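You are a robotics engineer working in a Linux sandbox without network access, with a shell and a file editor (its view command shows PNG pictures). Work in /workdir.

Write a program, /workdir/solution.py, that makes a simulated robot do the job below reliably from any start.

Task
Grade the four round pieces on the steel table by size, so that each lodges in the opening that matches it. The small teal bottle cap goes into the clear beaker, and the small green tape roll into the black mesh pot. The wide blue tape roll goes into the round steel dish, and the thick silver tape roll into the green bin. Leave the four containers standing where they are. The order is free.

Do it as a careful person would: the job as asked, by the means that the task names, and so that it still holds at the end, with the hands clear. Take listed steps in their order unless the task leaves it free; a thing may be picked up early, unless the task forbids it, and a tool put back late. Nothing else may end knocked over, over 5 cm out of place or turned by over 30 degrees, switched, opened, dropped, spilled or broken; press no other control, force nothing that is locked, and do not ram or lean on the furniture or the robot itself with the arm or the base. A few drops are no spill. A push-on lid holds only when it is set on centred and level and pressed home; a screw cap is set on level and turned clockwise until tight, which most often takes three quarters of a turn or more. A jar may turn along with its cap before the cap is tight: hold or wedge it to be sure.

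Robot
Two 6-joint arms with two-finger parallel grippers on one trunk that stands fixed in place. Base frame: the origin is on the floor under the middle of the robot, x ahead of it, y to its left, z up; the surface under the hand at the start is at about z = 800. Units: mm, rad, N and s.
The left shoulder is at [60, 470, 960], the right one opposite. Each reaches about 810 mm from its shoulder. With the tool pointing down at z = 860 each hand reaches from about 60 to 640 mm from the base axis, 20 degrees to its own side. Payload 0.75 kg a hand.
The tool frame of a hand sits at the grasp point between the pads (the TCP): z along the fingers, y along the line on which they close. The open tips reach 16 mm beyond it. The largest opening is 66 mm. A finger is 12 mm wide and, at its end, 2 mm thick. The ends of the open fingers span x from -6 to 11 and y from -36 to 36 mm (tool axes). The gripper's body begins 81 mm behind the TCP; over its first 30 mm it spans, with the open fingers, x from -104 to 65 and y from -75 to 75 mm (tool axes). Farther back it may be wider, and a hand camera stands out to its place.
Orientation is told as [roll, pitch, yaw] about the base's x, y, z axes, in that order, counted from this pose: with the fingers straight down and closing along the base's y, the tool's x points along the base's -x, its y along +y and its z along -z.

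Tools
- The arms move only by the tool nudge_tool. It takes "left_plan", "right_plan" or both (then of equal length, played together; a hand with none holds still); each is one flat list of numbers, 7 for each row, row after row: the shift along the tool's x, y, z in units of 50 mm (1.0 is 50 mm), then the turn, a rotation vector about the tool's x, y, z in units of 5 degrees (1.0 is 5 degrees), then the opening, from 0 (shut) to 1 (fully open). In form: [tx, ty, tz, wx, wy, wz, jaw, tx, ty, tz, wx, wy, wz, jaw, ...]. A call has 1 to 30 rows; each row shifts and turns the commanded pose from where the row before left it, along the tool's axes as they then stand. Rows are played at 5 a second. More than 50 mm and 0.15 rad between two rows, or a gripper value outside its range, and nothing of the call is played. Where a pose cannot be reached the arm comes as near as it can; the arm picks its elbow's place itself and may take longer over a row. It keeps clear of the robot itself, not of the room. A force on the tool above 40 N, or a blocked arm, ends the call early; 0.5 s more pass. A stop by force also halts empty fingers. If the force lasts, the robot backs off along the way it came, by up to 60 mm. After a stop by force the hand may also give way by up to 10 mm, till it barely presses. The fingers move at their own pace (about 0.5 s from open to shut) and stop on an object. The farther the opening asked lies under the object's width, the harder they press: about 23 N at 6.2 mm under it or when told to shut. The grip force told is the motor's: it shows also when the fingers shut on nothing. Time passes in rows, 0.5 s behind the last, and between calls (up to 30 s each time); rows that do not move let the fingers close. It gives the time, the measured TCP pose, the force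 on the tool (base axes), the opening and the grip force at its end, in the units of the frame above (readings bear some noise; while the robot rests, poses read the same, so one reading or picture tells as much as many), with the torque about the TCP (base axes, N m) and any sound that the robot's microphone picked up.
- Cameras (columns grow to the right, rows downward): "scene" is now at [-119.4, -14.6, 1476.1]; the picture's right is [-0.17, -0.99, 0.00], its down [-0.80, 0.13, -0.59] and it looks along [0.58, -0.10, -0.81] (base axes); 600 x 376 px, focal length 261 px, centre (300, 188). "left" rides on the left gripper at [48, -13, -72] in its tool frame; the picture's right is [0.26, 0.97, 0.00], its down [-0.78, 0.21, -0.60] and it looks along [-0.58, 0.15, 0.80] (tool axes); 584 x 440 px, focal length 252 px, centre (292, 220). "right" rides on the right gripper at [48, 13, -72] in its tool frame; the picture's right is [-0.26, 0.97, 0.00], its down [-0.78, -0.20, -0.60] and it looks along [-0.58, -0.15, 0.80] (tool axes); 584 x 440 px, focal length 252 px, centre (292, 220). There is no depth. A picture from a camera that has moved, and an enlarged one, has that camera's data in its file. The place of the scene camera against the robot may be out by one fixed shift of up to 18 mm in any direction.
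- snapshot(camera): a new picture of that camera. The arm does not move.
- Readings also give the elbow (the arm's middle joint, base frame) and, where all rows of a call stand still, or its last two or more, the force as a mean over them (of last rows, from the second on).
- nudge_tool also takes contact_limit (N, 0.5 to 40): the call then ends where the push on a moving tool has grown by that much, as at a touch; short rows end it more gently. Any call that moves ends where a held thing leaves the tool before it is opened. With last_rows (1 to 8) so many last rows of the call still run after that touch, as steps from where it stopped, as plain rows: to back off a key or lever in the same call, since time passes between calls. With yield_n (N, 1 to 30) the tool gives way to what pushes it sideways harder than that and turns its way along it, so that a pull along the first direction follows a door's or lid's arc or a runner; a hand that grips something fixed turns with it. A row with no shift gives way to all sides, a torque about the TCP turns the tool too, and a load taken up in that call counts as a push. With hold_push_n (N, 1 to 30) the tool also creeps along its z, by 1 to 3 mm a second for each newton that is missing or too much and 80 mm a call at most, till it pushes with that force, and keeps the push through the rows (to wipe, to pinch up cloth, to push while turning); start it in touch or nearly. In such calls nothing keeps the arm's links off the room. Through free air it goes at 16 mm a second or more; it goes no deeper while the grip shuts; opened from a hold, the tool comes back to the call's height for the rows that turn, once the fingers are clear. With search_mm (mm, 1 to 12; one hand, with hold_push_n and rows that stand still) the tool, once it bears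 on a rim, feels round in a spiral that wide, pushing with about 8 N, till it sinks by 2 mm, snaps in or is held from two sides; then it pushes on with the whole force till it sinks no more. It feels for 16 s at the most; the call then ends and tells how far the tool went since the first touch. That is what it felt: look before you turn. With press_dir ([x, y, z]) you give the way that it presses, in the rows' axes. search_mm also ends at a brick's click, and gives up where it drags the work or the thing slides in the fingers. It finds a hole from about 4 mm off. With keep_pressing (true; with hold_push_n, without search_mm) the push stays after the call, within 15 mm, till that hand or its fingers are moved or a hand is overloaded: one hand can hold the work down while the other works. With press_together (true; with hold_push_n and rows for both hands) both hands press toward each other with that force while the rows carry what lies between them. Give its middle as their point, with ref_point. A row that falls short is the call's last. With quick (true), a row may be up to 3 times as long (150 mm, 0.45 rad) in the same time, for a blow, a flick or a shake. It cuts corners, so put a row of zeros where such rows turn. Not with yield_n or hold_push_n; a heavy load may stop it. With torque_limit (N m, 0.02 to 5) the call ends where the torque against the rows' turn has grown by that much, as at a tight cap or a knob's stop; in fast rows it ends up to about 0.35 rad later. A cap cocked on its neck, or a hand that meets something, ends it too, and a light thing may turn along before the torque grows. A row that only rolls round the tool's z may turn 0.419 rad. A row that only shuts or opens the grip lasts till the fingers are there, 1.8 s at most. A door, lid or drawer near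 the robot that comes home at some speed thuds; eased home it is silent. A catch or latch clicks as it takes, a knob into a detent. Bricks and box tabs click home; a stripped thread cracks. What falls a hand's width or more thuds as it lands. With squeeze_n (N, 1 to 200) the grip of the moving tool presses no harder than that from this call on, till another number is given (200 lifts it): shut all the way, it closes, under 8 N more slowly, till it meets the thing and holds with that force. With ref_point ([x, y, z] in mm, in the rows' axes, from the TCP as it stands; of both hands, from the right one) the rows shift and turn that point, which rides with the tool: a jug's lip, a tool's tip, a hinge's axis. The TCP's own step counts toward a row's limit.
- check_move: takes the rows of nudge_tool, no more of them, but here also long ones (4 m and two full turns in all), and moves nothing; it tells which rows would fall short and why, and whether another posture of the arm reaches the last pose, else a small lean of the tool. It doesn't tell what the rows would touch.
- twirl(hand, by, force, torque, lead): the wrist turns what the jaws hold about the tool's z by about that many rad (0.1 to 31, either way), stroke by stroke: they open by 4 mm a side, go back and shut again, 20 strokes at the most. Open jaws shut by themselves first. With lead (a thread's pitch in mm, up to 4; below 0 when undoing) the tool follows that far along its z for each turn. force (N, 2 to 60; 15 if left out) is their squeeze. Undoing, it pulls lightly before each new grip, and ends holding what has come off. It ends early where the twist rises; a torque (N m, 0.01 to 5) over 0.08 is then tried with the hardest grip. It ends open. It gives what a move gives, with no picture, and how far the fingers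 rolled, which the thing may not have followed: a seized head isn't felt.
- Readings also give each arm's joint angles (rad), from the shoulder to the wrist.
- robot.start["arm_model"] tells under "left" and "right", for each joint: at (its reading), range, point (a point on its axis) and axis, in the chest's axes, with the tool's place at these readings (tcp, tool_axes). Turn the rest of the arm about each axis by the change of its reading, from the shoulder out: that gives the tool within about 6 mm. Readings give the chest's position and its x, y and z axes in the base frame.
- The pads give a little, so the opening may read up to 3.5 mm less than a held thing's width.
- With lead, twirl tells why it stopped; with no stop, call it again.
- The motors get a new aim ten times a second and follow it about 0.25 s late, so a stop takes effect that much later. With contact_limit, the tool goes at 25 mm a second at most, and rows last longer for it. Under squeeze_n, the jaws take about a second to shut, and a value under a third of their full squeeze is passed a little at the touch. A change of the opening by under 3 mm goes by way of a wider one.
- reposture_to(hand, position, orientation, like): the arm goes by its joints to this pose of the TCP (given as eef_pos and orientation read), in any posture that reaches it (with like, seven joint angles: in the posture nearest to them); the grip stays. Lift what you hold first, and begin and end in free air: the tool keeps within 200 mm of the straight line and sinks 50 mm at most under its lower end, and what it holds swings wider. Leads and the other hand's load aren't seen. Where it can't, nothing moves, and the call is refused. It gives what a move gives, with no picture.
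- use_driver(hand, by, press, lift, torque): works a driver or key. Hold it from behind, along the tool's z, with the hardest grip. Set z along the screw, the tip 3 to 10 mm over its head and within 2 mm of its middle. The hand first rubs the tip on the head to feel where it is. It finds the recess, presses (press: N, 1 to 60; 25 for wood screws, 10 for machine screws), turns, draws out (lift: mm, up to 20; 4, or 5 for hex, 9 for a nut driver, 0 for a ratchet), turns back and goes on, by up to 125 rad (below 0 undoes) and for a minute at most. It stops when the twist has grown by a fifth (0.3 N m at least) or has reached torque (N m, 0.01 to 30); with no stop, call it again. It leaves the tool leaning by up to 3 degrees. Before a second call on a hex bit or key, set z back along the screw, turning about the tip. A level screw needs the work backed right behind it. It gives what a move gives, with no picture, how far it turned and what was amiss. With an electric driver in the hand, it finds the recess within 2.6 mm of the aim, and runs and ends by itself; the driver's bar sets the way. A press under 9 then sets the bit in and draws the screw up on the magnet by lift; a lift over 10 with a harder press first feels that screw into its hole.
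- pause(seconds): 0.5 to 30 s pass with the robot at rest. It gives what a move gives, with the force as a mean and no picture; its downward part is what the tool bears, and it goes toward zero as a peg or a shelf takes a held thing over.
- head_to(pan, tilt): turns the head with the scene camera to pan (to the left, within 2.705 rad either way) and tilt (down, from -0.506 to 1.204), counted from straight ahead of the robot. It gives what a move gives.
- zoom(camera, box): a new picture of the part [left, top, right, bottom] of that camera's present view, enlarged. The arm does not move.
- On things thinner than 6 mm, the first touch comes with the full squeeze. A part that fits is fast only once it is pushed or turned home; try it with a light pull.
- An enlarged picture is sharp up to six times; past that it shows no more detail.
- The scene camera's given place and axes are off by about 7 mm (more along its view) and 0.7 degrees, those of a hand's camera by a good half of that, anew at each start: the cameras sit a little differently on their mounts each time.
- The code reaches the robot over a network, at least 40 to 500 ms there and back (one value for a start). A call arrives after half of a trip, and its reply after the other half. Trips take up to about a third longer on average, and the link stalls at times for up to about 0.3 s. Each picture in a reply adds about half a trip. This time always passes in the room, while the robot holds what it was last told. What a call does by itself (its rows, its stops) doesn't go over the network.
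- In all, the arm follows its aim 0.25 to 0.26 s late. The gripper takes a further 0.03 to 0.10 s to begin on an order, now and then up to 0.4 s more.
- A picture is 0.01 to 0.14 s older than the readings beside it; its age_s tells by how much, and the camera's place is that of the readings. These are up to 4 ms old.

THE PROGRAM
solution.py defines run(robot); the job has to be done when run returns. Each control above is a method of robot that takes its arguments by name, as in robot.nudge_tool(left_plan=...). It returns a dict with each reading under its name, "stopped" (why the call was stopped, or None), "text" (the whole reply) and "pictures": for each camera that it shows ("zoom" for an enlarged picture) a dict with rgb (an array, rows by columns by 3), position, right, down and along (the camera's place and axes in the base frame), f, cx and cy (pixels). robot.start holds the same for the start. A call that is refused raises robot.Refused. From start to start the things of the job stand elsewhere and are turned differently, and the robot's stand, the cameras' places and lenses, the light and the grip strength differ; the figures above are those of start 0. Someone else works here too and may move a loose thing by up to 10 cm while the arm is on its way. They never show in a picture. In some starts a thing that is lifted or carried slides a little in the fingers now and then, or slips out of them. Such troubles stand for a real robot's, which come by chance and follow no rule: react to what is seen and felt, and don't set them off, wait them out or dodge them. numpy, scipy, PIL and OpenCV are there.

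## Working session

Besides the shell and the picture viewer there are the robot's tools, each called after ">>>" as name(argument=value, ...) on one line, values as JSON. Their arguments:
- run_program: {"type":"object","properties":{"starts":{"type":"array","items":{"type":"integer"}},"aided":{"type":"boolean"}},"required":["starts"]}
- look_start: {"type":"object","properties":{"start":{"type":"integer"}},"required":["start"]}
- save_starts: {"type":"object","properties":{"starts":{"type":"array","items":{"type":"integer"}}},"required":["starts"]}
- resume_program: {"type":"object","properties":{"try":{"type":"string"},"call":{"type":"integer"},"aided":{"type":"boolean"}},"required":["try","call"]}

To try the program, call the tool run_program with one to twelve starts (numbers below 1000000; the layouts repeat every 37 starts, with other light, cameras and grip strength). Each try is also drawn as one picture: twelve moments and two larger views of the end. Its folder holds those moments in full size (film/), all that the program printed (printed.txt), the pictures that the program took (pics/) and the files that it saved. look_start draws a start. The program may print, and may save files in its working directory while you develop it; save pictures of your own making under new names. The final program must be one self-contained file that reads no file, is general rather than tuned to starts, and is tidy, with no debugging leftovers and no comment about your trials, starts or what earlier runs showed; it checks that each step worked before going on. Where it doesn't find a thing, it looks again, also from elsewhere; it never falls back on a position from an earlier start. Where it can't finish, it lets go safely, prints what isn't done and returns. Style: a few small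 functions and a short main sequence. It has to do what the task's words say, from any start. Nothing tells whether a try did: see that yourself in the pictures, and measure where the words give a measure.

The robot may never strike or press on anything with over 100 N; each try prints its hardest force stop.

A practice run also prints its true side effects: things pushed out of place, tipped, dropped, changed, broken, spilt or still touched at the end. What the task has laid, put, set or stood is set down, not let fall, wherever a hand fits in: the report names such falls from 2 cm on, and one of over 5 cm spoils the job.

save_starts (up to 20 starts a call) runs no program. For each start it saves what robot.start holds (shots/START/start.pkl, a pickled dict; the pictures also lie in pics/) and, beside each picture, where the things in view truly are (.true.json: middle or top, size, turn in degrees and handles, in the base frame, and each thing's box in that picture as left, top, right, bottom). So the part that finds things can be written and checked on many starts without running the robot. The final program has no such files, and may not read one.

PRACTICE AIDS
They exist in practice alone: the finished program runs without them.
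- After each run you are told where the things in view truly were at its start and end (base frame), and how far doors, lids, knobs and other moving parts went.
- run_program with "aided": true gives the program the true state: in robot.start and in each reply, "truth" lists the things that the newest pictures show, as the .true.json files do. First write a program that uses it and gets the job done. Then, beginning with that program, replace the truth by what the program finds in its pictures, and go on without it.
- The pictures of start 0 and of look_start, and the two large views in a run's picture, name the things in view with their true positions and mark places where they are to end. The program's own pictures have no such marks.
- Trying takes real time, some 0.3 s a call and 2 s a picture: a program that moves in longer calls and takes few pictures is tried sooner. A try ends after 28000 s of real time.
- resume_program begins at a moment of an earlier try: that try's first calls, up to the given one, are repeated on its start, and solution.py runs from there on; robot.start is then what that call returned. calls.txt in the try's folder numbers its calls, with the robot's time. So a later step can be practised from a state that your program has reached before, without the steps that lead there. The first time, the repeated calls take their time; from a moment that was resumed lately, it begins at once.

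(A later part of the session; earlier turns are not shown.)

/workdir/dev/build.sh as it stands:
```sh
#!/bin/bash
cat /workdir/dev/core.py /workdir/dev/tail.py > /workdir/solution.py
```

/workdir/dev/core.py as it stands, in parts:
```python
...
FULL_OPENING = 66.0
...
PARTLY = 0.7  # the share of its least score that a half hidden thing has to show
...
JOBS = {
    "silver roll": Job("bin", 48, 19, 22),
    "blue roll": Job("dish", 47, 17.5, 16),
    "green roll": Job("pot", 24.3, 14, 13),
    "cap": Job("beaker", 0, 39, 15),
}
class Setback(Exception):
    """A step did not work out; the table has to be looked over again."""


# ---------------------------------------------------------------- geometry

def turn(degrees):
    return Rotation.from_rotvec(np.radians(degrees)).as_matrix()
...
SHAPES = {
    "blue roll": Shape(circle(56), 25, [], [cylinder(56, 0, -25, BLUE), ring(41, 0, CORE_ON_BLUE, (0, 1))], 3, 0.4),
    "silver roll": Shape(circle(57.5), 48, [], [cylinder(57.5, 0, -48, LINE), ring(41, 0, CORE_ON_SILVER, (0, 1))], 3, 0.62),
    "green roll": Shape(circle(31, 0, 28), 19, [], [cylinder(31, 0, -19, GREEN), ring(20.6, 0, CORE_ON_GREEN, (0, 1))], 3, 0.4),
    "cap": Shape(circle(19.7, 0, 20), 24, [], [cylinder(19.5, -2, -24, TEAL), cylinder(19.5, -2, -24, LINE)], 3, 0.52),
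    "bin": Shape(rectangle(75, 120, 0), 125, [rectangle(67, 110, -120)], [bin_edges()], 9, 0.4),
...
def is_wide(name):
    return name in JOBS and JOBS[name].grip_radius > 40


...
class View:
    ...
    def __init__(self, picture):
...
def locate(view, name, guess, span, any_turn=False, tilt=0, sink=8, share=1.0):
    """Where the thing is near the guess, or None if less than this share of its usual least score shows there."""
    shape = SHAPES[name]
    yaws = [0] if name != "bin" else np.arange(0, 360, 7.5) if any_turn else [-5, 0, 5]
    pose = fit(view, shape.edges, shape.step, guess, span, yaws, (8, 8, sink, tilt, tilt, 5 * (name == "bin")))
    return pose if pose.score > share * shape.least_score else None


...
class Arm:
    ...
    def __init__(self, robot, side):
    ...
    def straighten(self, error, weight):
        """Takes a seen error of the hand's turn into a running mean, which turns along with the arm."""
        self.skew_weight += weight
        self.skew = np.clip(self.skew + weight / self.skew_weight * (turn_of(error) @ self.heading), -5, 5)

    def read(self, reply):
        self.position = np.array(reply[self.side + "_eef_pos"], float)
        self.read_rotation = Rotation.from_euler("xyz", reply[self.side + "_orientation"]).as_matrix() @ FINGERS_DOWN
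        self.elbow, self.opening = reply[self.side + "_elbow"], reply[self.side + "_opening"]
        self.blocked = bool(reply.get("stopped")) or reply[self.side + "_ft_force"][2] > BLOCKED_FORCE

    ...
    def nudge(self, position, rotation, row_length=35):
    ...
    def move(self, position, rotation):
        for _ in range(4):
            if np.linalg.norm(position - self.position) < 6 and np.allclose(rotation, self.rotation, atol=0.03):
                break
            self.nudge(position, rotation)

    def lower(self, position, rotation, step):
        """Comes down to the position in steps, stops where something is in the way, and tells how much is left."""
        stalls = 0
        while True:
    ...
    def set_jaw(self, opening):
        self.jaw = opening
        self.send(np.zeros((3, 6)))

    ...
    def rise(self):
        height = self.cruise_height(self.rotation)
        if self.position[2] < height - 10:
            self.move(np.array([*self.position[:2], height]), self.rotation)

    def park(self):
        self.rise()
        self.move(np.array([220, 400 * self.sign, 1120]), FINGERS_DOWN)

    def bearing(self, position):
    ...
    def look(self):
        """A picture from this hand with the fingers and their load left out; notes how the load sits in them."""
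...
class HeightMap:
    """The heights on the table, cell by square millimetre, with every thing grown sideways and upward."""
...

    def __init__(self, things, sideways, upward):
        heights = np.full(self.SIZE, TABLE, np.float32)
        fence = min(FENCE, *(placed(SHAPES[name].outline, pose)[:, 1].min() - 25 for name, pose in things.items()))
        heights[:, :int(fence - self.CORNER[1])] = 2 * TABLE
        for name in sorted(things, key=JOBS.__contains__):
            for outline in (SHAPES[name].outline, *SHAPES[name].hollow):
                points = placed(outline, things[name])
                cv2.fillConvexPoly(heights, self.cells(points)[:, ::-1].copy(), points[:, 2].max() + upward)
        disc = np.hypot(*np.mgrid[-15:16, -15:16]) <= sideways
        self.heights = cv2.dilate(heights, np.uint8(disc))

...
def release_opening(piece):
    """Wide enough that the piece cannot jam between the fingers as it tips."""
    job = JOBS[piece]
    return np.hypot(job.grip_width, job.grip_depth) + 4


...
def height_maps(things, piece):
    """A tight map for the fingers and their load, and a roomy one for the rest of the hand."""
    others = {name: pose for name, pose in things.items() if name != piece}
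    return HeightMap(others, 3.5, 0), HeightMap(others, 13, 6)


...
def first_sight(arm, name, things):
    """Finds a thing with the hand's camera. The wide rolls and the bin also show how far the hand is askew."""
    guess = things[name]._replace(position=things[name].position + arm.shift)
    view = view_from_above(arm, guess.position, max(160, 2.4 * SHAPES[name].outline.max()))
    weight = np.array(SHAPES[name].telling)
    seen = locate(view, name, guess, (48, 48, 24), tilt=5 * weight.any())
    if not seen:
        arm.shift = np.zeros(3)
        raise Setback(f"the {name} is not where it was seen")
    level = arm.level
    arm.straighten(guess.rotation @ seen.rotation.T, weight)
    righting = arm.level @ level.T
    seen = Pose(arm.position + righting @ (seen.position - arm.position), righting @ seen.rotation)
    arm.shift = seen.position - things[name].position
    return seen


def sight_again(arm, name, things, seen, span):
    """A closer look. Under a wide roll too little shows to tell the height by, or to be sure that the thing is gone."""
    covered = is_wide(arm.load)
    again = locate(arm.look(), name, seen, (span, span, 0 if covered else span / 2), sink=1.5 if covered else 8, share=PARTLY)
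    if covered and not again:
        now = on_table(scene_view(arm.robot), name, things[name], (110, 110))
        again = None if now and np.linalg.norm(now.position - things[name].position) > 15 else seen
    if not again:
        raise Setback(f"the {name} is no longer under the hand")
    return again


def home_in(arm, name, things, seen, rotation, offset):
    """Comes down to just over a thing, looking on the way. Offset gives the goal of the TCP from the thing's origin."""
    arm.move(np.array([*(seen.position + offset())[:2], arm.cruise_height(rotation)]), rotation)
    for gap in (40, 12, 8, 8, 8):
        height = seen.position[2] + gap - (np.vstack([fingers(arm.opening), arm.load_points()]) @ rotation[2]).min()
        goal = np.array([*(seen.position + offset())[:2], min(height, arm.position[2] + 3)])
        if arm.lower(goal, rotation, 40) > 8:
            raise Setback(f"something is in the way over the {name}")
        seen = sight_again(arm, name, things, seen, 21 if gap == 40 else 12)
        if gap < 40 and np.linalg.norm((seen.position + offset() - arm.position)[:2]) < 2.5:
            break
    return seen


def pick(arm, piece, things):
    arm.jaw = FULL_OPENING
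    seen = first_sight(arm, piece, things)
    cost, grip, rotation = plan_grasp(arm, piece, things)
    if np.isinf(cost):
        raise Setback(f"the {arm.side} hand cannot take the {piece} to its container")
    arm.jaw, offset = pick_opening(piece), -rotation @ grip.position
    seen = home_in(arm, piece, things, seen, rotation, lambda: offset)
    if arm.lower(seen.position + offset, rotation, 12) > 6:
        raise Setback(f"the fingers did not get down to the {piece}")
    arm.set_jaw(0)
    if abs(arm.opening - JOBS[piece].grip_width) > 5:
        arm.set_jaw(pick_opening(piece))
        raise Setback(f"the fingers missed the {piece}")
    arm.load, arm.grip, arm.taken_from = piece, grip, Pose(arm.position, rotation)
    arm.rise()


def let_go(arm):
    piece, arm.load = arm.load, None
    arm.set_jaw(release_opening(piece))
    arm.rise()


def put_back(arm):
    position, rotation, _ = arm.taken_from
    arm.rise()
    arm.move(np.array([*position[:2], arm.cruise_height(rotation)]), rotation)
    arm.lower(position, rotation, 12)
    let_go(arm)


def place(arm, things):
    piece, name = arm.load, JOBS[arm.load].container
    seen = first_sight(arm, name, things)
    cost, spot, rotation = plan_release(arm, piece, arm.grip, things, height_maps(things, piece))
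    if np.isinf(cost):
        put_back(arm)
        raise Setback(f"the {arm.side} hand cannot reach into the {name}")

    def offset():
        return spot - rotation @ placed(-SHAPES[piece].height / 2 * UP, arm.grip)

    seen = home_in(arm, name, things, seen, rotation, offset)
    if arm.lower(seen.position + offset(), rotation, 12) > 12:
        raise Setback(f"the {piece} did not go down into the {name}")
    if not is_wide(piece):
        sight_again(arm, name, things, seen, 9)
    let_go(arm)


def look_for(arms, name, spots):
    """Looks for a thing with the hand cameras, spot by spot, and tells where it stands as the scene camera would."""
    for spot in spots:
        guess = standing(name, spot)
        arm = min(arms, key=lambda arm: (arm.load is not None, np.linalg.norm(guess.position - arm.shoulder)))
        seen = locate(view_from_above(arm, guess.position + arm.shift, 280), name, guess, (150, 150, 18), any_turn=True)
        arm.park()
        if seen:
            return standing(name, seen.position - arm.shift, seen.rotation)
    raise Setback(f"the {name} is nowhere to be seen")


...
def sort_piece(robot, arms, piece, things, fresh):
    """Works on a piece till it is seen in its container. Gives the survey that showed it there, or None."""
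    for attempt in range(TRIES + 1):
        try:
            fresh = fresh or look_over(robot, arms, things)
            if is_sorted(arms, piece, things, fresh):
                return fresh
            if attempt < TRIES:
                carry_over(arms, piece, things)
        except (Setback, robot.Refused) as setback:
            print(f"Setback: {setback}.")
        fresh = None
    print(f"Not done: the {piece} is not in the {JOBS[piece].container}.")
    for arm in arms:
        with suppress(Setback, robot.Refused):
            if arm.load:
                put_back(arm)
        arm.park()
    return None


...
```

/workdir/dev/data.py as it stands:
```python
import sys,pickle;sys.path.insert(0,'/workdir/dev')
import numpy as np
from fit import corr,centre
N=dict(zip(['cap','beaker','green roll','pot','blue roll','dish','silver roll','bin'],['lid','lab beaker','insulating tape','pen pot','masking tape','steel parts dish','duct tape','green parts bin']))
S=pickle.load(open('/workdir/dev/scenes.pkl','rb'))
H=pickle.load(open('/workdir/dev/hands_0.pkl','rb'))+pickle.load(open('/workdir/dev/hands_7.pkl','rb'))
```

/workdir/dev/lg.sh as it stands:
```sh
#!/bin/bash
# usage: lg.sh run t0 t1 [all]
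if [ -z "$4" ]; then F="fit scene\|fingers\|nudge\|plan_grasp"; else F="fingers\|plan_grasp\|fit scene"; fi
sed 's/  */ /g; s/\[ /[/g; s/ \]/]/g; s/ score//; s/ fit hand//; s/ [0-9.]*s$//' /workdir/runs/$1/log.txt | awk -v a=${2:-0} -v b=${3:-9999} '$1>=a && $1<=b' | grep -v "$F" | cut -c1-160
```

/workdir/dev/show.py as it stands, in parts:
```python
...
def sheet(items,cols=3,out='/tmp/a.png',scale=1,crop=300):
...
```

```bash
cd /workdir/dev; python - <<'EOF'
s=open('core.py').read()
def rep(a,b,n=1):
    global s
    assert s.count(a)==n,(a,s.count(a))
    s=s.replace(a,b)
rep('''    """A step did not work out; the table has to be looked over again."""
''','''    """A step did not work out; the table has to be looked over again."""


class Missing(Exception):
    """Neither the scene camera nor the hands find a thing."""
''')
rep('''    def __init__(self, things, sideways, upward):''','''    def __init__(self, things, left_out, sideways, upward):''')
rep('''        for name in sorted(things, key=JOBS.__contains__):''','''        for name in sorted(things.keys() - {left_out}, key=JOBS.__contains__):''')
rep('''    others = {name: pose for name, pose in things.items() if name != piece}
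    return HeightMap(others, 3.5, 0), HeightMap(others, 13, 6)''','''    return HeightMap(things, piece, 3.5, 0), HeightMap(things, piece, 13, 6)''')
rep('''        self.skew_weight += weight
''','''        self.skew_weight = np.minimum(self.skew_weight, 1) + weight
''')
rep('''            self.nudge(position, rotation)

    def lower''','''            self.nudge(position, rotation)
            if self.blocked:
                raise Setback(f"the {self.side} hand was stopped on its way")

    def lower''')
rep('''        self.rise()
        self.move(np.array([220''','''        self.rise()
        self.jaw = self.jaw if self.load else FULL_OPENING
        self.move(np.array([220''')
rep('''The wide rolls and the bin also show how far the hand is askew."""''','''All but the small pieces also show how far the hand is askew."""''')
rep('''    weight = np.array(SHAPES[name].telling)
''','''    weight = np.array([2, 2, 1] if name == "bin" else [0, 0, 0] if name in JOBS and not is_wide(name) else [1, 1, 0])
''')
rep('''    again = locate(arm.look(), name, seen, (span, span, 0 if covered else span / 2), sink=1.5 if covered else 8, share=PARTLY)
''','''    depth, tilt, sink = (0, 0, 1.5) if covered else (span / 2, 3, 8)
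    again = locate(arm.look(), name, seen, (span, span, depth), tilt=tilt, sink=sink, share=PARTLY)
''')
rep('''        goal = np.array([*(seen.position + offset())[:2], min(height, arm.position[2] + 3)])
        if arm.lower(goal, rotation, 40) > 8:''','''        if arm.lower(np.array([*(seen.position + offset())[:2], height]), rotation, 40) > 8:''')
rep('''    arm.jaw = FULL_OPENING
    seen = first_sight(arm, piece''','''    seen = first_sight(arm, piece''')
rep('''    arm.set_jaw(release_opening(piece))
    arm.rise()
''','''    arm.set_jaw(release_opening(piece))
''')
rep('''    arm.lower(position, rotation, 12)
    let_go(arm)
''','''    arm.lower(position, rotation, 12)
    let_go(arm)
    arm.rise()
''')
rep('''    if not is_wide(piece):
        sight_again(arm, name, things, seen, 9)
    let_go(arm)
''','''    let_go(arm)
    if not is_wide(piece):
        arm.set_jaw(0)  # shut fingers cannot catch on the narrow rim, and they feel whether the piece has gone
        if arm.opening > 5:
            arm.load = piece
            raise Setback(f"the {piece} did not leave the fingers")
    arm.rise()
''')
rep('''    raise Setback(f"the {name} is nowhere to be seen")''','''    raise Missing(f"the {name} is nowhere to be seen")''')
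rep('''            print(f"Setback: {setback}.")
        fresh = None
''','''            print(f"Setback: {setback}.")
        except Missing as missing:
            print(f"Giving up: {missing}.")
            break
        fresh = None
''')
rep('''                put_back(arm)
        arm.park()
''','''                put_back(arm)
            arm.park()
''')
open('core.py','w').write(s)
EOF
python t_plan.py; ./build.sh
```

```text
0 | r 391 595 L15 y0 c4>L35 y-24 t27 f23 | l 503 606 L25 y0 c7>L25 y-15 t2 f2 | r 453 613 L0 y0 c0>L35 y-90 t35 f54 | r 516 599 L5 y0 c1>L25 y0 t19 f72 1.2s
1 | r 327 560 L0 y0 c0>L25 y-12 t25 f22 | l 485 624 L30 y0 c9>L30 y-15 t2 f2 | r 429 582 L0 y0 c0>L30 y-58 t29 f50 | l 571 696 L20 y0 c6>L50 y0 t30 f78 0.7s
2 | r 340 567 L0 y0 c0>L30 y3 t30 f25 | l 335 530 L0 y0 c0>L0 y-45 t0 f0 | r 442 611 L0 y0 c0>L35 y-90 t35 f54 | l 519 647 L5 y0 c1>L40 y0 t35 f77 1.0s
3 | r 280 525 L0 y0 c0>L0 y60 t0 f6 | l 457 584 L20 y0 c6>L20 y0 t0 f0 | r 403 553 L0 y0 c0>L30 y-44 t30 f55 | r 493 556 L0 y-15 c0>L15 y0 t15 f71 1.3s
4 | r 261 478 L0 y0 c0>L0 y60 t0 f6 | l 310 614 L20 y0 c6>L25 y-15 t5 f5 | r 472 607 L0 y0 c0>L30 y-90 t29 f49 | l 508 533 L0 y0 c0>L15 y0 t15 f71 1.3s
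5 | r 356 509 L10 y0 c3>L10 y-44 t0 f0 | l 355 570 L15 y0 c4>L15 y-15 t1 f2 | l 601 705 L25 y0 c7>L55 y18 t34 f74 | l 472 650 L0 y0 c0>L40 y0 t39 f75 0.9s
6 | r 311 513 L0 y0 c0>L0 y90 t0 f6 | l 497 598 L25 y0 c7>L25 y0 t0 f3 | r 421 501 L0 y0 c0>L30 y-44 t29 f50 | r 480 675 L5 y0 c1>L45 y0 t40 f78 0.9s
7 | r 282 581 L5 y0 c1>L15 y30 t10 f9 | l 400 639 L35 y45 c12>L35 y-15 t2 f2 | r 455 637 L0 y0 c0>L40 y-90 t39 f56 | l 533 558 L10 y0 c3>L15 y15 t5 f71 1.3s
8 | r 348 453 L5 y0 c1>L5 y-14 t3 f2 | l 381 632 L35 y45 c12>L35 y-15 t2 f2 | r 442 636 L0 y0 c0>L40 y-90 t39 f58 | l 526 585 L5 y0 c2>L25 y0 t19 f72 1.2s
9 | r 388 547 L15 y0 c4>L15 y-44 t1 f1 | l 322 466 L0 y0 c0>L0 y0 t0 f0 | l 572 574 L20 y0 c6>L25 y58 t28 f46 | l 423 507 L0 y0 c0>L5 y29 t4 f70 1.2s
10 | r 313 576 L0 y15 c0>L5 y74 t4 f16 | l 489 600 L25 y0 c7>L25 y-15 t2 f2 | r 455 588 L0 y0 c0>L30 y-90 t29 f49 | l 553 701 L15 y0 c4>L55 y0 t40 f78 0.8s
11 | r 325 481 L0 y0 c0>L0 y-60 t0 f0 | l 324 572 L15 y0 c4>L15 y-15 t1 f1 | r 561 638 L15 y0 c4>L40 y-90 t42 f56 | l 474 490 L0 y0 c0>L5 y0 t4 f69 1.3s
12 | r 249 466 L0 y0 c0>L0 y-90 t0 f0 | l 372 453 L0 y0 c0>L0 y0 t0 f0 | r 433 514 L10 y0 c3>L25 y-44 t25 f46 | r 516 612 L5 y-30 c3>L30 y0 t24 f73 1.1s
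13 | r 261 487 L0 y0 c0>L5 y-59 t4 f4 | l 375 627 L30 y30 c10>L30 y-15 t2 f2 | r 406 503 L0 y0 c0>L30 y-90 t30 f49 | r 530 629 L10 y-15 c3>L35 y0 t24 f76 1.1s
14 | r 284 490 L0 y0 c1>L0 y-15 t0 f0 | l 448 577 L20 y0 c6>L20 y0 t0 f0 | r 450 499 L0 y0 c0>L30 y-90 t29 f51 | r 516 680 L5 y0 c1>L45 y0 t40 f78 0.9s
15 | r 299 471 L0 y0 c0>L0 y60 t0 f6 | l 322 602 L20 y0 c5>L25 y0 t4 f4 | r 415 614 L0 y0 c0>L35 y-90 t35 f54 | l 483 519 L0 y45 c2>L5 y0 t4 f70 1.3s
16 | r 357 535 L15 y0 c4>L15 y-29 t2 f2 | l 448 735 L45 y45 c15>L60 y-9 t21 f19 | r 525 718 L20 y0 c6>L60 y-16 t43 f77 | l 568 589 L20 y0 c6>L25 y0 t4 f72 1.0s
17 | r 242 483 L0 y0 c0>L0 y0 t0 f6 | l 441 471 L0 y0 c0>L0 y0 t0 f0 | r 407 586 L0 y0 c0>L30 y-90 t29 f49 | r 477 567 L0 y0 c0>L25 y-15 t24 f71 1.3s
18 | r 421 557 L5 y0 c1>L20 y-13 t17 f17 | l 392 504 L0 y0 c0>L0 y0 t0 f0 | l 527 555 L0 y-60 c3>L25 y44 t24 f48 | l 459 608 L10 y0 c3>L30 y13 t20 f73 1.1s
19 | r 274 493 L5 y0 c1>L5 y0 t0 f0 | l 476 605 L25 y0 c7>L25 y-15 t2 f2 | r 564 573 L15 y0 c4>L30 y-90 t33 f51 | r 508 687 L10 y0 c3>L50 y0 t40 f77 0.9s
```

>>> run_program(starts=[5,16,10,38,56,40], aided=true)

```text
start 5: the program ran to its end; ended at 248 s after 167 calls; force stops 0; side effects: none; picture: runs/010_start5/film.png
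truly, at the start (base frame, mm): lid middle [350.0, 97.0, 812.0], turned -90.0 degrees; lab beaker middle [480.0, -29.0, 847.0], turned 113.0 degrees; insulating tape middle [347.0, -58.0, 809.0], turned -163.0 degrees; pen pot middle [590.0, 5.0, 849.0], turned 6.0 degrees; masking tape middle [341.0, 253.0, 812.0], turned -168.0 degrees; steel parts dish middle [586.0, 249.0, 821.0], turned -88.0 degrees; duct tape middle [347.0, -259.0, 824.0], turned -43.0 degrees; green parts bin middle [521.0, -254.0, 862.0], turned -1.0 degrees
truly, at the end (base frame, mm): lid middle [486.0, -32.0, 816.0], turned -89.0 degrees; lab beaker middle [480.0, -29.0, 847.0], turned 113.0 degrees; insulating tape middle [590.0, 5.0, 813.0], turned -126.0 degrees; pen pot middle [591.0, 5.0, 849.0], turned 6.0 degrees; masking tape middle [586.0, 249.0, 826.0], turned -170.0 degrees; steel parts dish middle [586.0, 249.0, 821.0], turned -88.0 degrees; duct tape middle [522.0, -286.0, 828.0], turned -96.0 degrees; green parts bin middle [521.0, -254.0, 862.0], turned -1.0 degrees
clock 247 real 494 calls 167

start 16: the program ran to its end; ended at 357 s after 207 calls; force stops 0; side effects: none; picture: runs/010_start16/film.png
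truly, at the start (base frame, mm): lid middle [400.0, 14.0, 812.0], turned -90.0 degrees; lab beaker middle [527.0, 109.0, 847.0], turned 83.0 degrees; insulating tape middle [413.0, -81.0, 809.0], turned -151.0 degrees; pen pot middle [639.0, -45.0, 849.0], turned 164.0 degrees; masking tape middle [441.0, 233.0, 812.0], turned -8.0 degrees; steel parts dish middle [710.0, 126.0, 821.0], turned -43.0 degrees; duct tape middle [383.0, -316.0, 824.0], turned -112.0 degrees; green parts bin middle [594.0, -425.0, 862.0], turned -176.0 degrees
truly, at the end (base frame, mm): lid middle [533.0, 104.0, 816.0], turned -74.0 degrees; lab beaker middle [526.0, 109.0, 847.0], turned 84.0 degrees; insulating tape middle [631.0, -41.0, 813.0], turned 179.0 degrees; pen pot middle [635.0, -41.0, 849.0], turned 162.0 degrees; masking tape middle [713.0, 121.0, 826.0], turned 51.0 degrees; steel parts dish middle [710.0, 126.0, 821.0], turned -43.0 degrees; duct tape middle [600.0, -438.0, 828.0], turned -166.0 degrees; green parts bin middle [594.0, -425.0, 862.0], turned -176.0 degrees
Setback: the blue roll is no longer under the hand.
clock 354 real 679 calls 207

start 10: the program ran to its end; ended at 270 s after 157 calls; force stops 0; side effects: none; picture: runs/010_start10/film.png
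truly, at the start (base frame, mm): lid middle [350.0, -1.0, 812.0], turned -90.0 degrees; lab beaker middle [596.0, 20.0, 847.0], turned -32.0 degrees; insulating tape middle [340.0, -111.0, 809.0], turned 126.0 degrees; pen pot middle [452.0, -31.0, 849.0], turned -106.0 degrees; masking tape middle [422.0, 140.0, 812.0], turned 145.0 degrees; steel parts dish middle [621.0, 255.0, 821.0], turned 5.0 degrees; duct tape middle [373.0, -446.0, 824.0], turned -172.0 degrees; green parts bin middle [624.0, -350.0, 862.0], turned -89.0 degrees
truly, at the end (base frame, mm): lid middle [604.0, 17.0, 816.0], turned -64.0 degrees; lab beaker middle [596.0, 20.0, 847.0], turned -32.0 degrees; insulating tape middle [454.0, -28.0, 813.0], turned 44.0 degrees; pen pot middle [452.0, -31.0, 849.0], turned -106.0 degrees; masking tape middle [623.0, 255.0, 826.0], turned 152.0 degrees; steel parts dish middle [621.0, 255.0, 821.0], turned 5.0 degrees; duct tape middle [627.0, -348.0, 828.0], turned -102.0 degrees; green parts bin middle [624.0, -350.0, 862.0], turned -89.0 degrees
clock 268 real 520 calls 157

start 38: the program ran to its end; ended at 494 s after 283 calls; force stops 0; side effects: none; picture: runs/010_start38/film.png
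truly, at the start (base frame, mm): lid middle [400.0, 10.0, 812.0], turned -90.0 degrees; lab beaker middle [591.0, 21.0, 847.0], turned -61.0 degrees; insulating tape middle [411.0, -223.0, 809.0], turned -121.0 degrees; pen pot middle [507.0, -96.0, 849.0], turned 175.0 degrees; masking tape middle [410.0, 134.0, 812.0], turned -92.0 degrees; steel parts dish middle [635.0, 227.0, 821.0], turned 23.0 degrees; duct tape middle [382.0, -411.0, 824.0], turned -44.0 degrees; green parts bin middle [615.0, -391.0, 862.0], turned 169.0 degrees
truly, at the end (base frame, mm): lid middle [599.0, 14.0, 816.0], turned -76.0 degrees; lab beaker middle [591.0, 21.0, 847.0], turned -61.0 degrees; insulating tape middle [506.0, -94.0, 813.0], turned 152.0 degrees; pen pot middle [503.0, -96.0, 849.0], turned 176.0 degrees; masking tape middle [635.0, 229.0, 826.0], turned -84.0 degrees; steel parts dish middle [635.0, 227.0, 821.0], turned 23.0 degrees; duct tape middle [389.0, -411.0, 824.0], turned -37.0 degrees; green parts bin middle [615.0, -391.0, 862.0], turned 169.0 degrees
Setback: the silver roll did not go down into the bin.
Setback: the bin is not where it was seen.
Setback: the bin is not where it was seen.
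Setback: the silver roll did not go down into the bin.
Setback: the bin is not where it was seen.
Not done: the silver roll is not in the bin.
Setback: the green roll did not leave the fingers.
clock 492 real 1029 calls 283

start 56: the program ran to its end; ended at 297 s after 198 calls; force stops 0; side effects: none; picture: runs/010_start56/film.png
truly, at the start (base frame, mm): lid middle [350.0, -52.0, 812.0], turned -90.0 degrees; lab beaker middle [593.0, -39.0, 847.0], turned 8.0 degrees; insulating tape middle [431.0, -45.0, 809.0], turned -139.0 degrees; pen pot middle [538.0, -153.0, 849.0], turned -9.0 degrees; masking tape middle [356.0, 97.0, 812.0], turned -49.0 degrees; steel parts dish middle [581.0, 161.0, 821.0], turned -135.0 degrees; duct tape middle [331.0, -429.0, 824.0], turned -27.0 degrees; green parts bin middle [547.0, -389.0, 862.0], turned -165.0 degrees
truly, at the end (base frame, mm): lab beaker middle [595.0, -42.0, 847.0], turned 9.0 degrees; insulating tape middle [535.0, -151.0, 813.0], turned 141.0 degrees; pen pot middle [538.0, -153.0, 849.0], turned -8.0 degrees; masking tape middle [583.0, 161.0, 826.0], turned -46.0 degrees; steel parts dish middle [581.0, 161.0, 821.0], turned -135.0 degrees; duct tape middle [555.0, -420.0, 828.0], turned -40.0 degrees; green parts bin middle [550.0, -389.0, 862.0], turned -164.0 degrees
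Setback: the silver roll did not go down into the bin.
clock 296 real 605 calls 198

start 40: the program ran to its end; ended at 245 s after 170 calls; force stops 0; side effects: none; picture: runs/010_start40/film.png
truly, at the start (base frame, mm): lid middle [350.0, -71.0, 812.0], turned -90.0 degrees; lab beaker middle [456.0, -78.0, 847.0], turned 141.0 degrees; insulating tape middle [370.0, -212.0, 809.0], turned 137.0 degrees; pen pot middle [540.0, -195.0, 849.0], turned 1.0 degrees; masking tape middle [348.0, 115.0, 812.0], turned 63.0 degrees; steel parts dish middle [566.0, 177.0, 821.0], turned -18.0 degrees; duct tape middle [336.0, -518.0, 824.0], turned 1.0 degrees; green parts bin middle [571.0, -346.0, 862.0], turned -102.0 degrees
truly, at the end (base frame, mm): lab beaker middle [456.0, -78.0, 847.0], turned 141.0 degrees; insulating tape middle [540.0, -190.0, 813.0], turned 92.0 degrees; pen pot middle [540.0, -194.0, 849.0], turned 1.0 degrees; masking tape middle [565.0, 177.0, 826.0], turned 86.0 degrees; steel parts dish middle [564.0, 175.0, 821.0], turned -17.0 degrees; duct tape middle [574.0, -351.0, 828.0], turned 70.0 degrees; green parts bin middle [571.0, -346.0, 862.0], turned -102.0 degrees
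Setback: the green roll is no longer under the hand.
clock 245 real 490 calls 170
```

```bash
cd /workdir/dev; ./lg.sh 010_start38 30 125 all | cut -c1-150; echo; grep -h CHECK /workdir/runs/010_*/log.txt | sed 's/  */ /g; s/\[ /[/g; s/ \]/]/g' | cut -d' ' -f4- | sort
```

```text
 30.4 #15 nudge r 3 [380.6 -362.1 878.6] [-0.5 -1. 9.8] F [3.1 0.5 6.4] open 47.2 
 30.4 #16 pic7 silver roll 0.83 [386. -410.8 849.8] moved [0.1 0.8 -0.4] vs true [4. 0.2 1.8]
 30.4 #16 homed silver roll goal [381.8 -362.8 843.8] off [1.4 -0.9 -34.2]
 32.8 #17 nudge r 4 [381.5 -361.4 866.4] [-0.5 -1. 9.8] F [3.5 1.1 6.7] open 47.2 
 34.5 #18 nudge r 4 [381.4 -363. 854.8] [-0.4 -1. 9.9] F [2.9 1.1 6.6] open 47.2 
 36.0 #19 nudge r 3 [382.5 -363.8 843.7] [-1. -1. 9.4] F [3.8 1. 6.1] open 47.2 
 37.7 #20 nudge r 3 [382.3 -363.4 843.2] [-1. -1. 8.9] F [6.4 2.2 12.6] open 17.2 
 39.8 #21 nudge r 6 [382.5 -362.3 1003.] [-0.9 -1.1 9.1] F [0.8 -1.4 -11.5] open 17.2 
 39.8 #21 place
 39.8 #21 first_sight bin
 43.9 #22 nudge r 16 [486.1 -401.2 1111.6] [1.1 -0.6 -82.2] F [-21.7 -3. -16.3] open 17.2 
 43.9 #23 pic8 silver roll 0.66 [436.8 -404.3 1117.3] moved [1.3 -1.3 -0.3] vs true [-2.2 -1.3 -0.7]
 43.9 #23 pic8 bin 0.42 [623.6 -392.3 902.9] moved [8.4 6. -22.5] vs true [8.6 -1.3 -22.1]
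 43.9 #23 shift [-5.7 16.1 -30.7] skew [2.9 4.4 -3.4] mount [-1.7 -2.7 -4.]
 43.9 #23 home_in bin
 48.5 #24 nudge r 14 [598.6 -391.5 1028.9] [14.4 -14.5 -5.7] F [-24.5 -1.1 -9.6] open 17.2 
 49.8 #25 nudge r 2 [603. -386.8 1037.6] [14.7 -16.2 -4.7] F [-5. -1.3 -11.3] open 17.2 
 51.2 #26 nudge r 3 [602.4 -387.2 1007.2] [14.5 -15.8 -4.7] F [23.8 1.2 2.9] open 17.2 
 51.2 #27 pic9 silver roll 0.67 [593.3 -433.4 997.3] moved [-0.1 -0.2 0.1] vs true [-8.7 -5.4 -22.7]
 51.2 #27 pic9 bin 0.31 [610.4 -375. 894.3] moved [0.6 19.7 -0.] vs true [-4.6 16. -30.7]
 53.6 #28 nudge r 3 [602.5 -368.4 981.9] [14.6 -16.4 -4.8] F [4.6 0. 5.] open 17.2 
 54.8 #29 nudge r 2 [602.9 -368.3 979.4] [14.4 -16.6 -4.9] F [4.8 -0.3 4.9] open 17.2 
 54.8 #30 pic10 silver roll 0.70 [594.2 -414.4 971.] moved [0.1 0.2 0.] vs true [-8.8 -5.4 -22.]
 54.8 #30 pic10 bin 0.32 [615.5 -376.3 894.5] moved [5.1 -1.3 0.3] vs true [0.5 14.7 -30.5]
 56.9 #31 nudge r 2 [610.4 -372.1 976.] [14.8 -16.5 -5.6] F [-23.9 -1.9 -7.7] open 17.2 
 56.9 #32 pic11 silver roll 0.70 [601.5 -418.4 967.8] moved [0. -0. 0.] vs true [-8.5 -5.4 -22.2]
 56.9 #32 pic11 bin 0.30 [623.4 -377.2 894.6] moved [7.9 -0.9 0.] vs true [8.4 13.8 -30.4]
 59.0 #33 nudge r 2 [615.7 -371.1 975.6] [14.8 -16.1 -5.3] F [-24.2 -3.3 -8.3] open 17.2 
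 59.0 #34 pic12 silver roll 0.70 [607.5 -417.2 967.2] moved [0.1 0.1 -0.2] vs true [-8.5 -5.2 -22.8]
 59.0 #34 pic12 bin 0.30 [623.8 -377. 894.6] moved [0.4 0.2 0.] vs true [8.8 14. -30.4]
 59.0 #34 homed bin goal [615.7 -370.7 847.7] off [1.000e-01 7.000e-01 -1.279e+02]
 59.0 #34 CHECK bin grip [2.4 -46.8 -5.7] want [-10.4 -33.6 -77.8] believed [-10.7 -34.2 50.] ERROR [11.7 13.2 -31.]
 61.7 #35 nudge r 4 [616.4 -370.8 963.2] [14.5 -15.8 -4.9] F [5.3 -0.2 4.7] open 17.2 
 63.5 #36 nudge r 4 [614.9 -370.6 949.5] [14.4 -16.2 -4.7] F [24.7 1.8 -0.9] open 17.2 
 65.1 #37 nudge r 4 [616.3 -370.6 938.9] [14.5 -16.3 -5.1] F [4.8 0.1 5.7] open 17.2 
 66.8 #38 nudge r 4 [616.2 -370.1 928.3] [14.6 -16.3 -5.] F [5.1 1.2 4.5] open 17.2 
 68.4 #39 nudge r 4 [615.1 -369.4 916.1] [15.1 -16.4 -5.1] F [4.9 1.7 4.2] open 17.2 
 70.1 #40 nudge r 4 [614.9 -370.1 902.8] [14.9 -15.9 -5.] F [1.6 -0.2 2.5] open 17.2 
 71.8 #41 nudge r 4 [616.9 -371.7 892.4] [14.6 -16.1 -5.] F [4.5 -0.9 4.4] open 17.2 
 73.5 #42 nudge r 4 [615.8 -372.5 879.2] [14.5 -16.2 -5.1] F [5.2 0.4 5.7] open 17.2 
 75.1 #43 nudge r 4 [617.4 -369.7 874.7] [15. -17.2 -5.2] F [2.2 0.4 9.4] open 17.2 
 76.8 #44 nudge r 4 [617.4 -367.5 870.9] [14.7 -17.6 -4.1] F [-4. -0.2 13.3] open 17.6 
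 78.4 #45 nudge r 4 [619. -368.6 868.7] [15.1 -17.5 -5.4] F [0.7 1.1 19.3] open 17.6 
 78.4 #45 SETBACK place the silver roll did not go down into the bin
 80.5 #46 nudge r 6 [622.7 -371.6 1009.3] [14.2 -14.4 -5.5] F [-2.7 -0.3 -10.6] open 17.2 
 81.7 #47 nudge r 2 [613.9 -367.3 1059.6] [15.4 -19.1 -5.3] F [30.5 2.9 7.7] open 17.2 
 83.0 #48 nudge r 2 [617.9 -370.6 1042.9] [15.2 -18. -5.4] F [1.8 0.6 3.7] open 17.2 
 86.4 #49 nudge r 13 [219.2 -400.7 1124.2] [-2.3 -7.2 3.8] F [7.7 4. 5.9] open 17.2 
 87.7 #50 nudge r 2 [220.3 -399.7 1118.6] [-1.4 -4.7 2.9] F [-0.7 1.4 1.9] open 17.2 
 87.7 #50 survey
 87.7 #54 place
 87.7 #54 first_sight bin
100.9 #55 nudge r 14 [477.5 -393.8 1077.4] [4.5 -1.1 -78.1] F [-18.5 -2.8 -13.2] open 17.2 
102.2 #56 nudge r 2 [480.2 -395.7 1079.4] [4.5 -2.4 -79.3] F [-15.8 -3.4 -11.2] open 17.2 
102.2 #57 pic17 silver roll 0.64 [431.2 -402.5 1085.6] moved [0.3 -3.3 0.9] vs true [-2.8 -2.5 -9.4]
102.2 #57 pic17 bin 0.36 [623. -431.9 873.5] moved [13.3 -36.8 -20.8] vs true [8. -40.9 -51.5]
102.2 #57 SETBACK first_sight the bin is not where it was seen
102.2 #57 SETBACK place the bin is not where it was seen
106.8 #58 nudge r 14 [220.4 -400.6 1124.4] [-2.3 -6.1 3.] F [8.4 3.5 7.1] open 17.2 
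106.8 #58 survey
106.8 #62 place
106.8 #62 first_sight bin
118.4 #63 nudge r 14 [485. -408.1 1105.4] [4.3 -1.7 -79.8] F [-18.7 -2. -15.5] open 17.2 
118.4 #64 pic22 silver roll 0.66 [436.4 -414. 1111.7] moved [0.1 0. -0.1] vs true [-2.6 -3. -10.3]
118.4 #64 pic22 bin 0.38 [609.5 -384.6 895.7] moved [-6.2 26.2 -29.3] vs true [-5.5 6.4 -29.3]
118.4 #64 SETBACK first_sight the bin is not where it was seen
118.4 #64 SETBACK place the bin is not where it was seen
123.0 #65 nudge r 14 [220.1 -394.9 1125.3] [-2.2 -5.8 2.9] F [9.3 4.1 6.6] open 17.2 
124.2 #66 nudge r 2 [220. -401.4 1120.3] [-0.8 -5.2 3.5] F [7.4 6.8 8.7] open 17.2 
124.2 #66 survey
124.2 #70 place
124.2 #70 first_sight bin

CHECK bin grip [-0.5 -46.4 -4.9] want [-0.7 -35. -95.2] believed [-1.9 -34.7 34.7] ERROR [1.9 1.7 0.3]
CHECK bin grip [0.1 -46.9 -6.5] want [2.1 -34.9 -93.1] believed [1.6 -35.2 36.] ERROR [4.4 22.2 5.]
CHECK bin grip [1.3 -47. -6.8] want [-0.7 -3.1 -89.4] believed [0.3 -3.8 37.3] ERROR [1.7 -3.2 -4.3]
CHECK bin grip [2.4 -46.8 -5.7] want [-10.4 -33.6 -77.8] believed [-10.7 -34.2 50.] ERROR [11.7 13.2 -31.]
CHECK bin grip [3. -47.1 -6.6] want [9.9 -33.6 -93.5] believed [10.6 -31.9 37.9] ERROR [-7.6 3.9 -13.9]
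CHECK bin grip [3.2 -47.1 -5.9] want [12.5 -32.9 -94.5] believed [11.9 -31.8 37.] ERROR [12.1 0.8 -22.]
CHECK bin grip [4.3 -47.3 -8.] want [0. 3.2 -88.3] believed [2. 4.3 35.7] ERROR [2. -2.3 -5.7]
beaker grip [-3.6 -0.5 -2.6] want [4.1 -4.1 0.5] believed [4.8 -3.2 27.] ERROR [1.2 1.2 -3.]
beaker grip [1.7 0.6 0.] want [0. 0. 0.4] believed [1.3 -2.2 28.2] ERROR [1.7 -2.8 -1.2]
beaker grip [2.7 -0.6 1.3] want [4.1 -4.1 -2.5] believed [4.6 -4.7 27.5] ERROR [-1.6 3.7 -0.5]
beaker grip [3.4 -2. -0.2] want [4.1 -4.1 -0.7] believed [5.5 -3.1 28.2] ERROR [1.5 0.1 -0.2]
beaker grip [3.6 -0.1 2.6] want [0. 0. -0.7] believed [-1.2 -2. 33.9] ERROR [0.2 -1. -0.9]
beaker grip [5.2 -0.1 -0.4] want [0. 0. -6.] believed [0.4 -1.2 26.9] ERROR [0.6 2.2 -2.9]
bin grip [-0.7 -46.8 -6.3] want [-4.1 -34.9 -89.3] believed [-4.4 -32.8 42.1] ERROR [-8.6 2.8 -33.1]
dish grip [-0.2 46.4 2.6] want [2.3 0. -13.9] believed [2.5 1.5 23.3] ERROR [-1.5 2.5 1.7]
dish grip [0.2 46.1 1.9] want [-2.3 2.3 7.5] believed [-3.9 1.8 46.3] ERROR [-2.1 -13.8 4.7]
dish grip [0.4 46.4 0.7] want [2.3 -0. -15.] believed [3.7 0. 19.5] ERROR [-1.7 1. 1.5]
dish grip [0.9 47.2 1.6] want [2.3 2.3 -14.5] believed [2.4 2. 24.8] ERROR [-1.4 -1. 1.2]
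dish grip [1.4 46.4 -0.] want [2.3 0. -13.9] believed [1.2 -0.1 23.5] ERROR [-1.2 1.1 -1.5]
dish grip [1.7 45.5 -2.] want [0. 2.3 -13.2] believed [0.8 -0.1 28.1] ERROR [-1.8 0.1 -0.1]
pot grip [0.8 23. 2.2] want [0. 0. -8.1] believed [-0.7 -1.3 31.7] ERROR [-1.3 1.3 1.3]
pot grip [2. -23.5 2.8] want [-2. -2. -2.7] believed [-1.6 -1.7 38.] ERROR [-2.4 1.7 1.]
pot grip [2.1 -22.8 3.5] want [0. -2. -33.5] believed [0.7 -1.5 34.2] ERROR [-0.7 -0.5 2.8]
pot grip [2.6 -23.8 -0.5] want [-2. 0. -30.8] believed [-4.4 -0.7 31.6] ERROR [-2.6 -0.3 1.4]
pot grip [2.9 -22.9 0.9] want [0. -2. -25.2] believed [1.6 -2.3 30.4] ERROR [-1.6 0.3 2.6]
pot grip [3. -22.9 3.3] want [0. 0. -32.8] believed [-0.6 -0.4 35.1] ERROR [-0.4 -0.6 -0.1]
pot grip [3.5 -24. 12.2] want [0. 2. -44.5] believed [-1.1 0.6 31.5] ERROR [-2.9 -0.6 1.5]
```

```bash
cd /workdir/dev; ./lg.sh 010_start56 30 110 all | cut -c1-150
```

```text
 31.1 #20 nudge r 6 [332.9 -384.3 1003.5] [-0.6 -4.8 6.8] F [0.7 1.2 -12.9] open 19.5 
 31.1 #20 place
 31.1 #20 first_sight bin
 34.8 #21 nudge r 15 [410.1 -396.7 1111.1] [0. -1. -80.5] F [-16.1 -3.1 -13.9] open 19.2 
 34.8 #22 pic8 silver roll 0.61 [364.6 -402.6 1116.8] moved [0.8 0.5 -0.3] vs true [2.6 -5.6 -9.2]
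 34.8 #22 pic8 bin 0.47 [560.7 -404.4 909.7] moved [20.2 -8.5 -14.8] vs true [13.7 -15.4 -15.3]
 34.8 #22 shift [2.9 -14.7 -20.4] skew [0.9 1.7 -0.7] mount [-1.1 3. -3.]
 34.8 #22 home_in bin
 39.4 #23 nudge r 15 [561.6 -393.7 1008.8] [0.9 -5.5 7.] F [-23.3 -2.8 -9.4] open 19.2 
 40.4 #24 nudge r 2 [564.5 -395.5 990.1] [1. -6.2 8.4] F [23.5 3.8 3.3] open 19.2 
 40.4 #25 pic9 silver roll 0.67 [567.2 -443. 993.3] moved [-0.2 0.1 0.1] vs true [-0.8 -1. -2.7]
 40.4 #25 pic9 bin 0.30 [557.7 -388.8 905.3] moved [4.3 18.9 0.7] vs true [10.7 0.2 -19.7]
 42.2 #26 nudge r 3 [567.7 -373.6 963.] [0.8 -6.3 8.3] F [0.7 -0.9 3.4] open 19.2 
 42.2 #27 pic10 silver roll 0.66 [570.1 -421.1 966.3] moved [-0.1 -0.1 0.1] vs true [-0.9 -1.1 -1.7]
 42.2 #27 pic10 bin 0.25 [572.3 -384.3 905.8] moved [14.5 4.5 0.5] vs true [25.3 4.7 -19.2]
 42.2 #31 homed bin goal [568.2 -374.9 830.7] off [0.8 -1.1 -131.4]
 42.2 #31 CHECK bin grip [3.2 -47.1 -5.9] want [12.5 -32.9 -94.5] believed [11.9 -31.8 37.] ERROR [12.1 0.8 -22.]
 45.7 #32 nudge r 4 [569.8 -376.2 950.] [0.9 -6.5 7.7] F [4.2 1. 5.4] open 19.2 
 47.1 #33 nudge r 4 [568.4 -374.6 938.5] [0.9 -6.6 7.8] F [4.5 0. 6.2] open 19.2 
 48.6 #34 nudge r 4 [569.3 -374.3 927.2] [0.9 -6.6 7.6] F [4.5 0.8 5.2] open 19.2 
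 50.1 #35 nudge r 4 [568.9 -374.7 914.6] [0.9 -6.6 7.6] F [4. 0.1 4.3] open 19.2 
 51.5 #36 nudge r 4 [567.1 -374.8 903.4] [0.8 -6.3 7.9] F [4. 0.4 4.6] open 19.2 
 53.0 #37 nudge r 4 [567.2 -374.2 890.9] [0.9 -6.6 8.3] F [2.6 1. 4.7] open 19.2 
 54.5 #38 nudge r 4 [568.5 -374.4 878.9] [1.1 -6.4 7.9] F [1.6 0.6 4.4] open 19.2 
 56.0 #39 nudge r 4 [568.1 -374.5 867.2] [1.2 -6.5 7.8] F [4. 1.7 4.3] open 19.2 
 57.4 #40 nudge r 4 [569.7 -375.2 854.5] [0.9 -6.6 7.7] F [4.5 0.8 5.4] open 19.2 
 58.9 #41 nudge r 4 [570.6 -374.8 850.3] [0.8 -7.1 7.9] F [3.4 1.9 12.3] open 19.5 
 60.4 #42 nudge r 4 [570.2 -374.3 846.5] [0.8 -7.6 8.2] F [11.6 3.9 21.3] open 19.5 
 60.4 #42 SETBACK place the silver roll did not go down into the bin
 62.2 #43 nudge r 6 [571.8 -373.7 986.5] [0.8 -5.4 8.2] F [-0.7 -0.5 -11.9] open 19.5 
 63.3 #44 nudge r 2 [571. -373.5 1011.8] [0.9 -7.7 8.2] F [-1.3 0.1 -11.9] open 19.5 
 66.4 #45 nudge r 12 [214.4 -396.3 1127.7] [-0.6 -3.9 0.9] F [9.1 4.4 6.9] open 19.5 
 67.4 #46 nudge r 2 [219.1 -403. 1119.2] [-0.1 -1.8 0.1] F [-0.7 0.6 6.2] open 19.5 
 67.4 #46 survey
 67.4 #50 place
 67.4 #50 first_sight bin
 78.9 #51 nudge r 14 [429.1 -405. 1088.] [1.4 -0.3 -81.5] F [-15.9 -2.6 -12.] open 19.5 
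 78.9 #52 pic19 silver roll 0.61 [384. -409.7 1094.] moved [0.1 -0.2 0.3] vs true [2. -6.7 -12.]
 78.9 #52 pic19 bin 0.50 [546.1 -399. 916.2] moved [-10.1 8.3 11.6] vs true [-3.9 -10. -8.8]
 78.9 #52 shift [-10.5 -7. -11.] skew [0.9 2.8 -0.7] mount [-1.1 3. -3.]
 78.9 #52 home_in bin
 83.1 #53 nudge r 13 [558.2 -389.6 1011.9] [2.6 -12.1 -6.9] F [-21.5 -3.2 -9.1] open 19.5 
 84.2 #54 nudge r 2 [560.3 -387.2 1000.3] [2.5 -12.4 -6.] F [4.8 0.5 5.7] open 19.2 
 84.2 #55 pic20 silver roll 0.69 [551.4 -433.2 1002.8] moved [0. 0.3 0.3] vs true [-1.6 -1.2 -6.2]
 84.2 #55 pic20 bin 0.30 [541.2 -385.5 913.9] moved [-1.7 14.2 -0.1] vs true [-8.8 3.5 -11.1]
 86.1 #56 nudge r 3 [560. -371.4 973.2] [2.8 -12.8 -5.9] F [4.6 0.6 5.8] open 19.2 
 86.1 #57 pic21 silver roll 0.68 [550.8 -418.3 975.8] moved [-0.2 -0.4 0.1] vs true [-2.2 -1.3 -6.2]
 86.1 #57 pic21 bin 0.24 [546.9 -389.8 913.6] moved [5.7 -4.3 -0.3] vs true [-3.1 -0.8 -11.4]
 86.1 #61 homed bin goal [559.5 -373.3 840.5] off [-0.4 -1.7 -131.5]
 86.1 #61 CHECK bin grip [3. -47.1 -6.6] want [9.9 -33.6 -93.5] believed [10.6 -31.9 37.9] ERROR [-7.6 3.9 -13.9]
 89.5 #62 nudge r 4 [559.1 -372. 961.6] [2.5 -12.5 -6.4] F [4.1 0.1 4.7] open 19.2 
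 91.0 #63 nudge r 4 [561.2 -375.2 949.1] [2.5 -12.6 -6.6] F [3.8 0.7 3.6] open 19.2 
 92.5 #64 nudge r 4 [559.3 -372.6 937.2] [2.6 -12.9 -5.9] F [4.2 0. 4.8] open 19.2 
 94.0 #65 nudge r 4 [559.4 -372.2 925.7] [2.8 -12.7 -6.] F [3.9 2.1 6.3] open 19.2 
 95.4 #66 nudge r 4 [559. -372.6 914.4] [2.8 -12.5 -6.] F [3.8 1. 4.8] open 19.2 
 96.9 #67 nudge r 4 [559.4 -373.9 901.9] [2.6 -12.7 -6.4] F [4.5 1.4 4.7] open 19.2 
 98.4 #68 nudge r 4 [559.9 -373.8 890.3] [2.5 -12.5 -6.2] F [3.9 1.6 4.1] open 19.2 
 99.9 #69 nudge r 4 [558.8 -372.8 878.7] [2.5 -12.5 -6.1] F [4.1 0.6 4.3] open 19.2 
101.3 #70 nudge r 4 [559. -372.9 865.5] [2.8 -12.7 -6.2] F [3.9 1.4 4.3] open 19.2 
102.8 #71 nudge r 4 [561.4 -373.2 857.1] [2.8 -12.9 -6.2] F [1.5 0.8 8.6] open 19.2 
104.3 #72 nudge r 4 [562.9 -371.9 850.5] [2.9 -13.6 -6.] F [3.7 2.7 10.7] open 19.8 
105.5 #73 nudge r 3 [562.3 -373. 845.8] [2.5 -13.4 -5.7] F [0. 0.9 16.] open 19.8 
105.5 #73 let_go
107.0 #74 nudge r 3 [556.4 -376. 832.1] [2.2 -11.6 -6.5] F [5.6 1. 5.3] open 33.0 
108.9 #75 nudge r 6 [557.9 -375.1 980.6] [2. -12. -6.5] F [-1.4 -0.2 -9.] open 33.0 
```

```bash
cd /workdir/dev; for r in 5 16 10 38 56 40; do grep -A4 "first_sight bin" /workdir/runs/010_start$r/log.txt | grep " bin score" | sed 's/  */ /g' | cut -c1-130; grep "fit scene.* bin " /workdir/runs/010_start$r/log.txt | head -1 | sed 's/  */ /g' | cut -c1-130; done; python - <<'EOF'
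from show import *
R='/workdir/runs/010_start'
sheet([(R+'38',8),(R+'38',22),(R+'56',8),(R+'56',19),(R+'5',8),(R+'16',8),(R+'10',8),(R+'40',8),(R+'38',10)],3,crop=400)
EOF
```

```text
 38.8 #23 fit hand pic8 bin score 0.48 [ 522.5 -242.8 925.3] moved [ 7.7 8.7 -1.9] vs true [ 1.5 11.2 0.3] 0.2s
 6.5 #7 fit scene pic1 bin score 0.58 [ 536.4 -262.3 918.1] moved vs true [15.4 -8.3 -6.9] 2.9s
 47.4 #25 fit hand pic9 bin score 0.44 [ 600.3 -424. 926.9] moved [16.7 -5.2 0.1] vs true [6.3 1. 1.9] 0.2s
 7.2 #7 fit scene pic1 bin score 0.58 [ 600.7 -419.3 909.3] moved vs true [ 6.7 5.7 -15.7] 2.8s
 40.2 #22 fit hand pic8 bin score 0.55 [ 620.7 -351. 918.6] moved [ 2.2 3.7 -6.1] vs true [-3.3 -1. -6.4] 0.2s
 6.5 #7 fit scene pic1 bin score 0.66 [ 605.4 -370.2 917.8] moved vs true [-18.6 -20.2 -7.2] 2.8s
 43.9 #23 fit hand pic8 bin score 0.42 [ 623.6 -392.3 902.9] moved [ 8.4 6. -22.5] vs true [ 8.6 -1.3 -22.1] 0.2s
102.2 #57 fit hand pic17 bin score 0.36 [ 623. -431.9 873.5] moved [ 13.3 -36.8 -20.8] vs true [ 8. -40.9 -51.5] 0.2s
118.4 #64 fit hand pic22 bin score 0.38 [ 609.5 -384.6 895.7] moved [ -6.2 26.2 -29.3] vs true [ -5.5 6.4 -29.3] 0.2s
135.7 #72 fit hand pic27 bin score 0.41 [ 606.4 -391.3 897.7] moved [ -8.6 18.5 -27.3] vs true [ -8.6 -0.3 -27.3] 0.2s
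190.4 #108 fit hand pic42 bin score 0.36 [ 596.4 -350.1 919.1] moved [-6.9 36.3 22.6] vs true [-18.6 40.9 -5.9] 0.2s
 7.1 #7 fit scene pic1 bin score 0.58 [ 617.5 -411.9 923.4] moved vs true [ 2.5 -20.9 -1.6] 2.8s
 34.8 #22 fit hand pic8 bin score 0.47 [ 560.7 -404.4 909.7] moved [ 20.2 -8.5 -14.8] vs true [ 13.7 -15.4 -15.3] 0.2s
 78.9 #52 fit hand pic19 bin score 0.50 [ 546.1 -399. 916.2] moved [-10.1 8.3 11.6] vs true [ -3.9 -10. -8.8] 0.2s
 6.2 #7 fit scene pic1 bin score 0.66 [ 556.7 -396.6 919.8] moved vs true [ 9.7 -7.6 -5.2] 2.7s
 34.0 #23 fit hand pic8 bin score 0.59 [ 572.5 -349.9 922.8] moved [ 0.2 -3.9 -2.7] vs true [ 1.5 -3.9 -2.2] 0.2s
 5.1 #7 fit scene pic1 bin score 0.64 [ 543. -352.7 928.7] moved vs true [-28. -6.7 3.7] 2.6s
```

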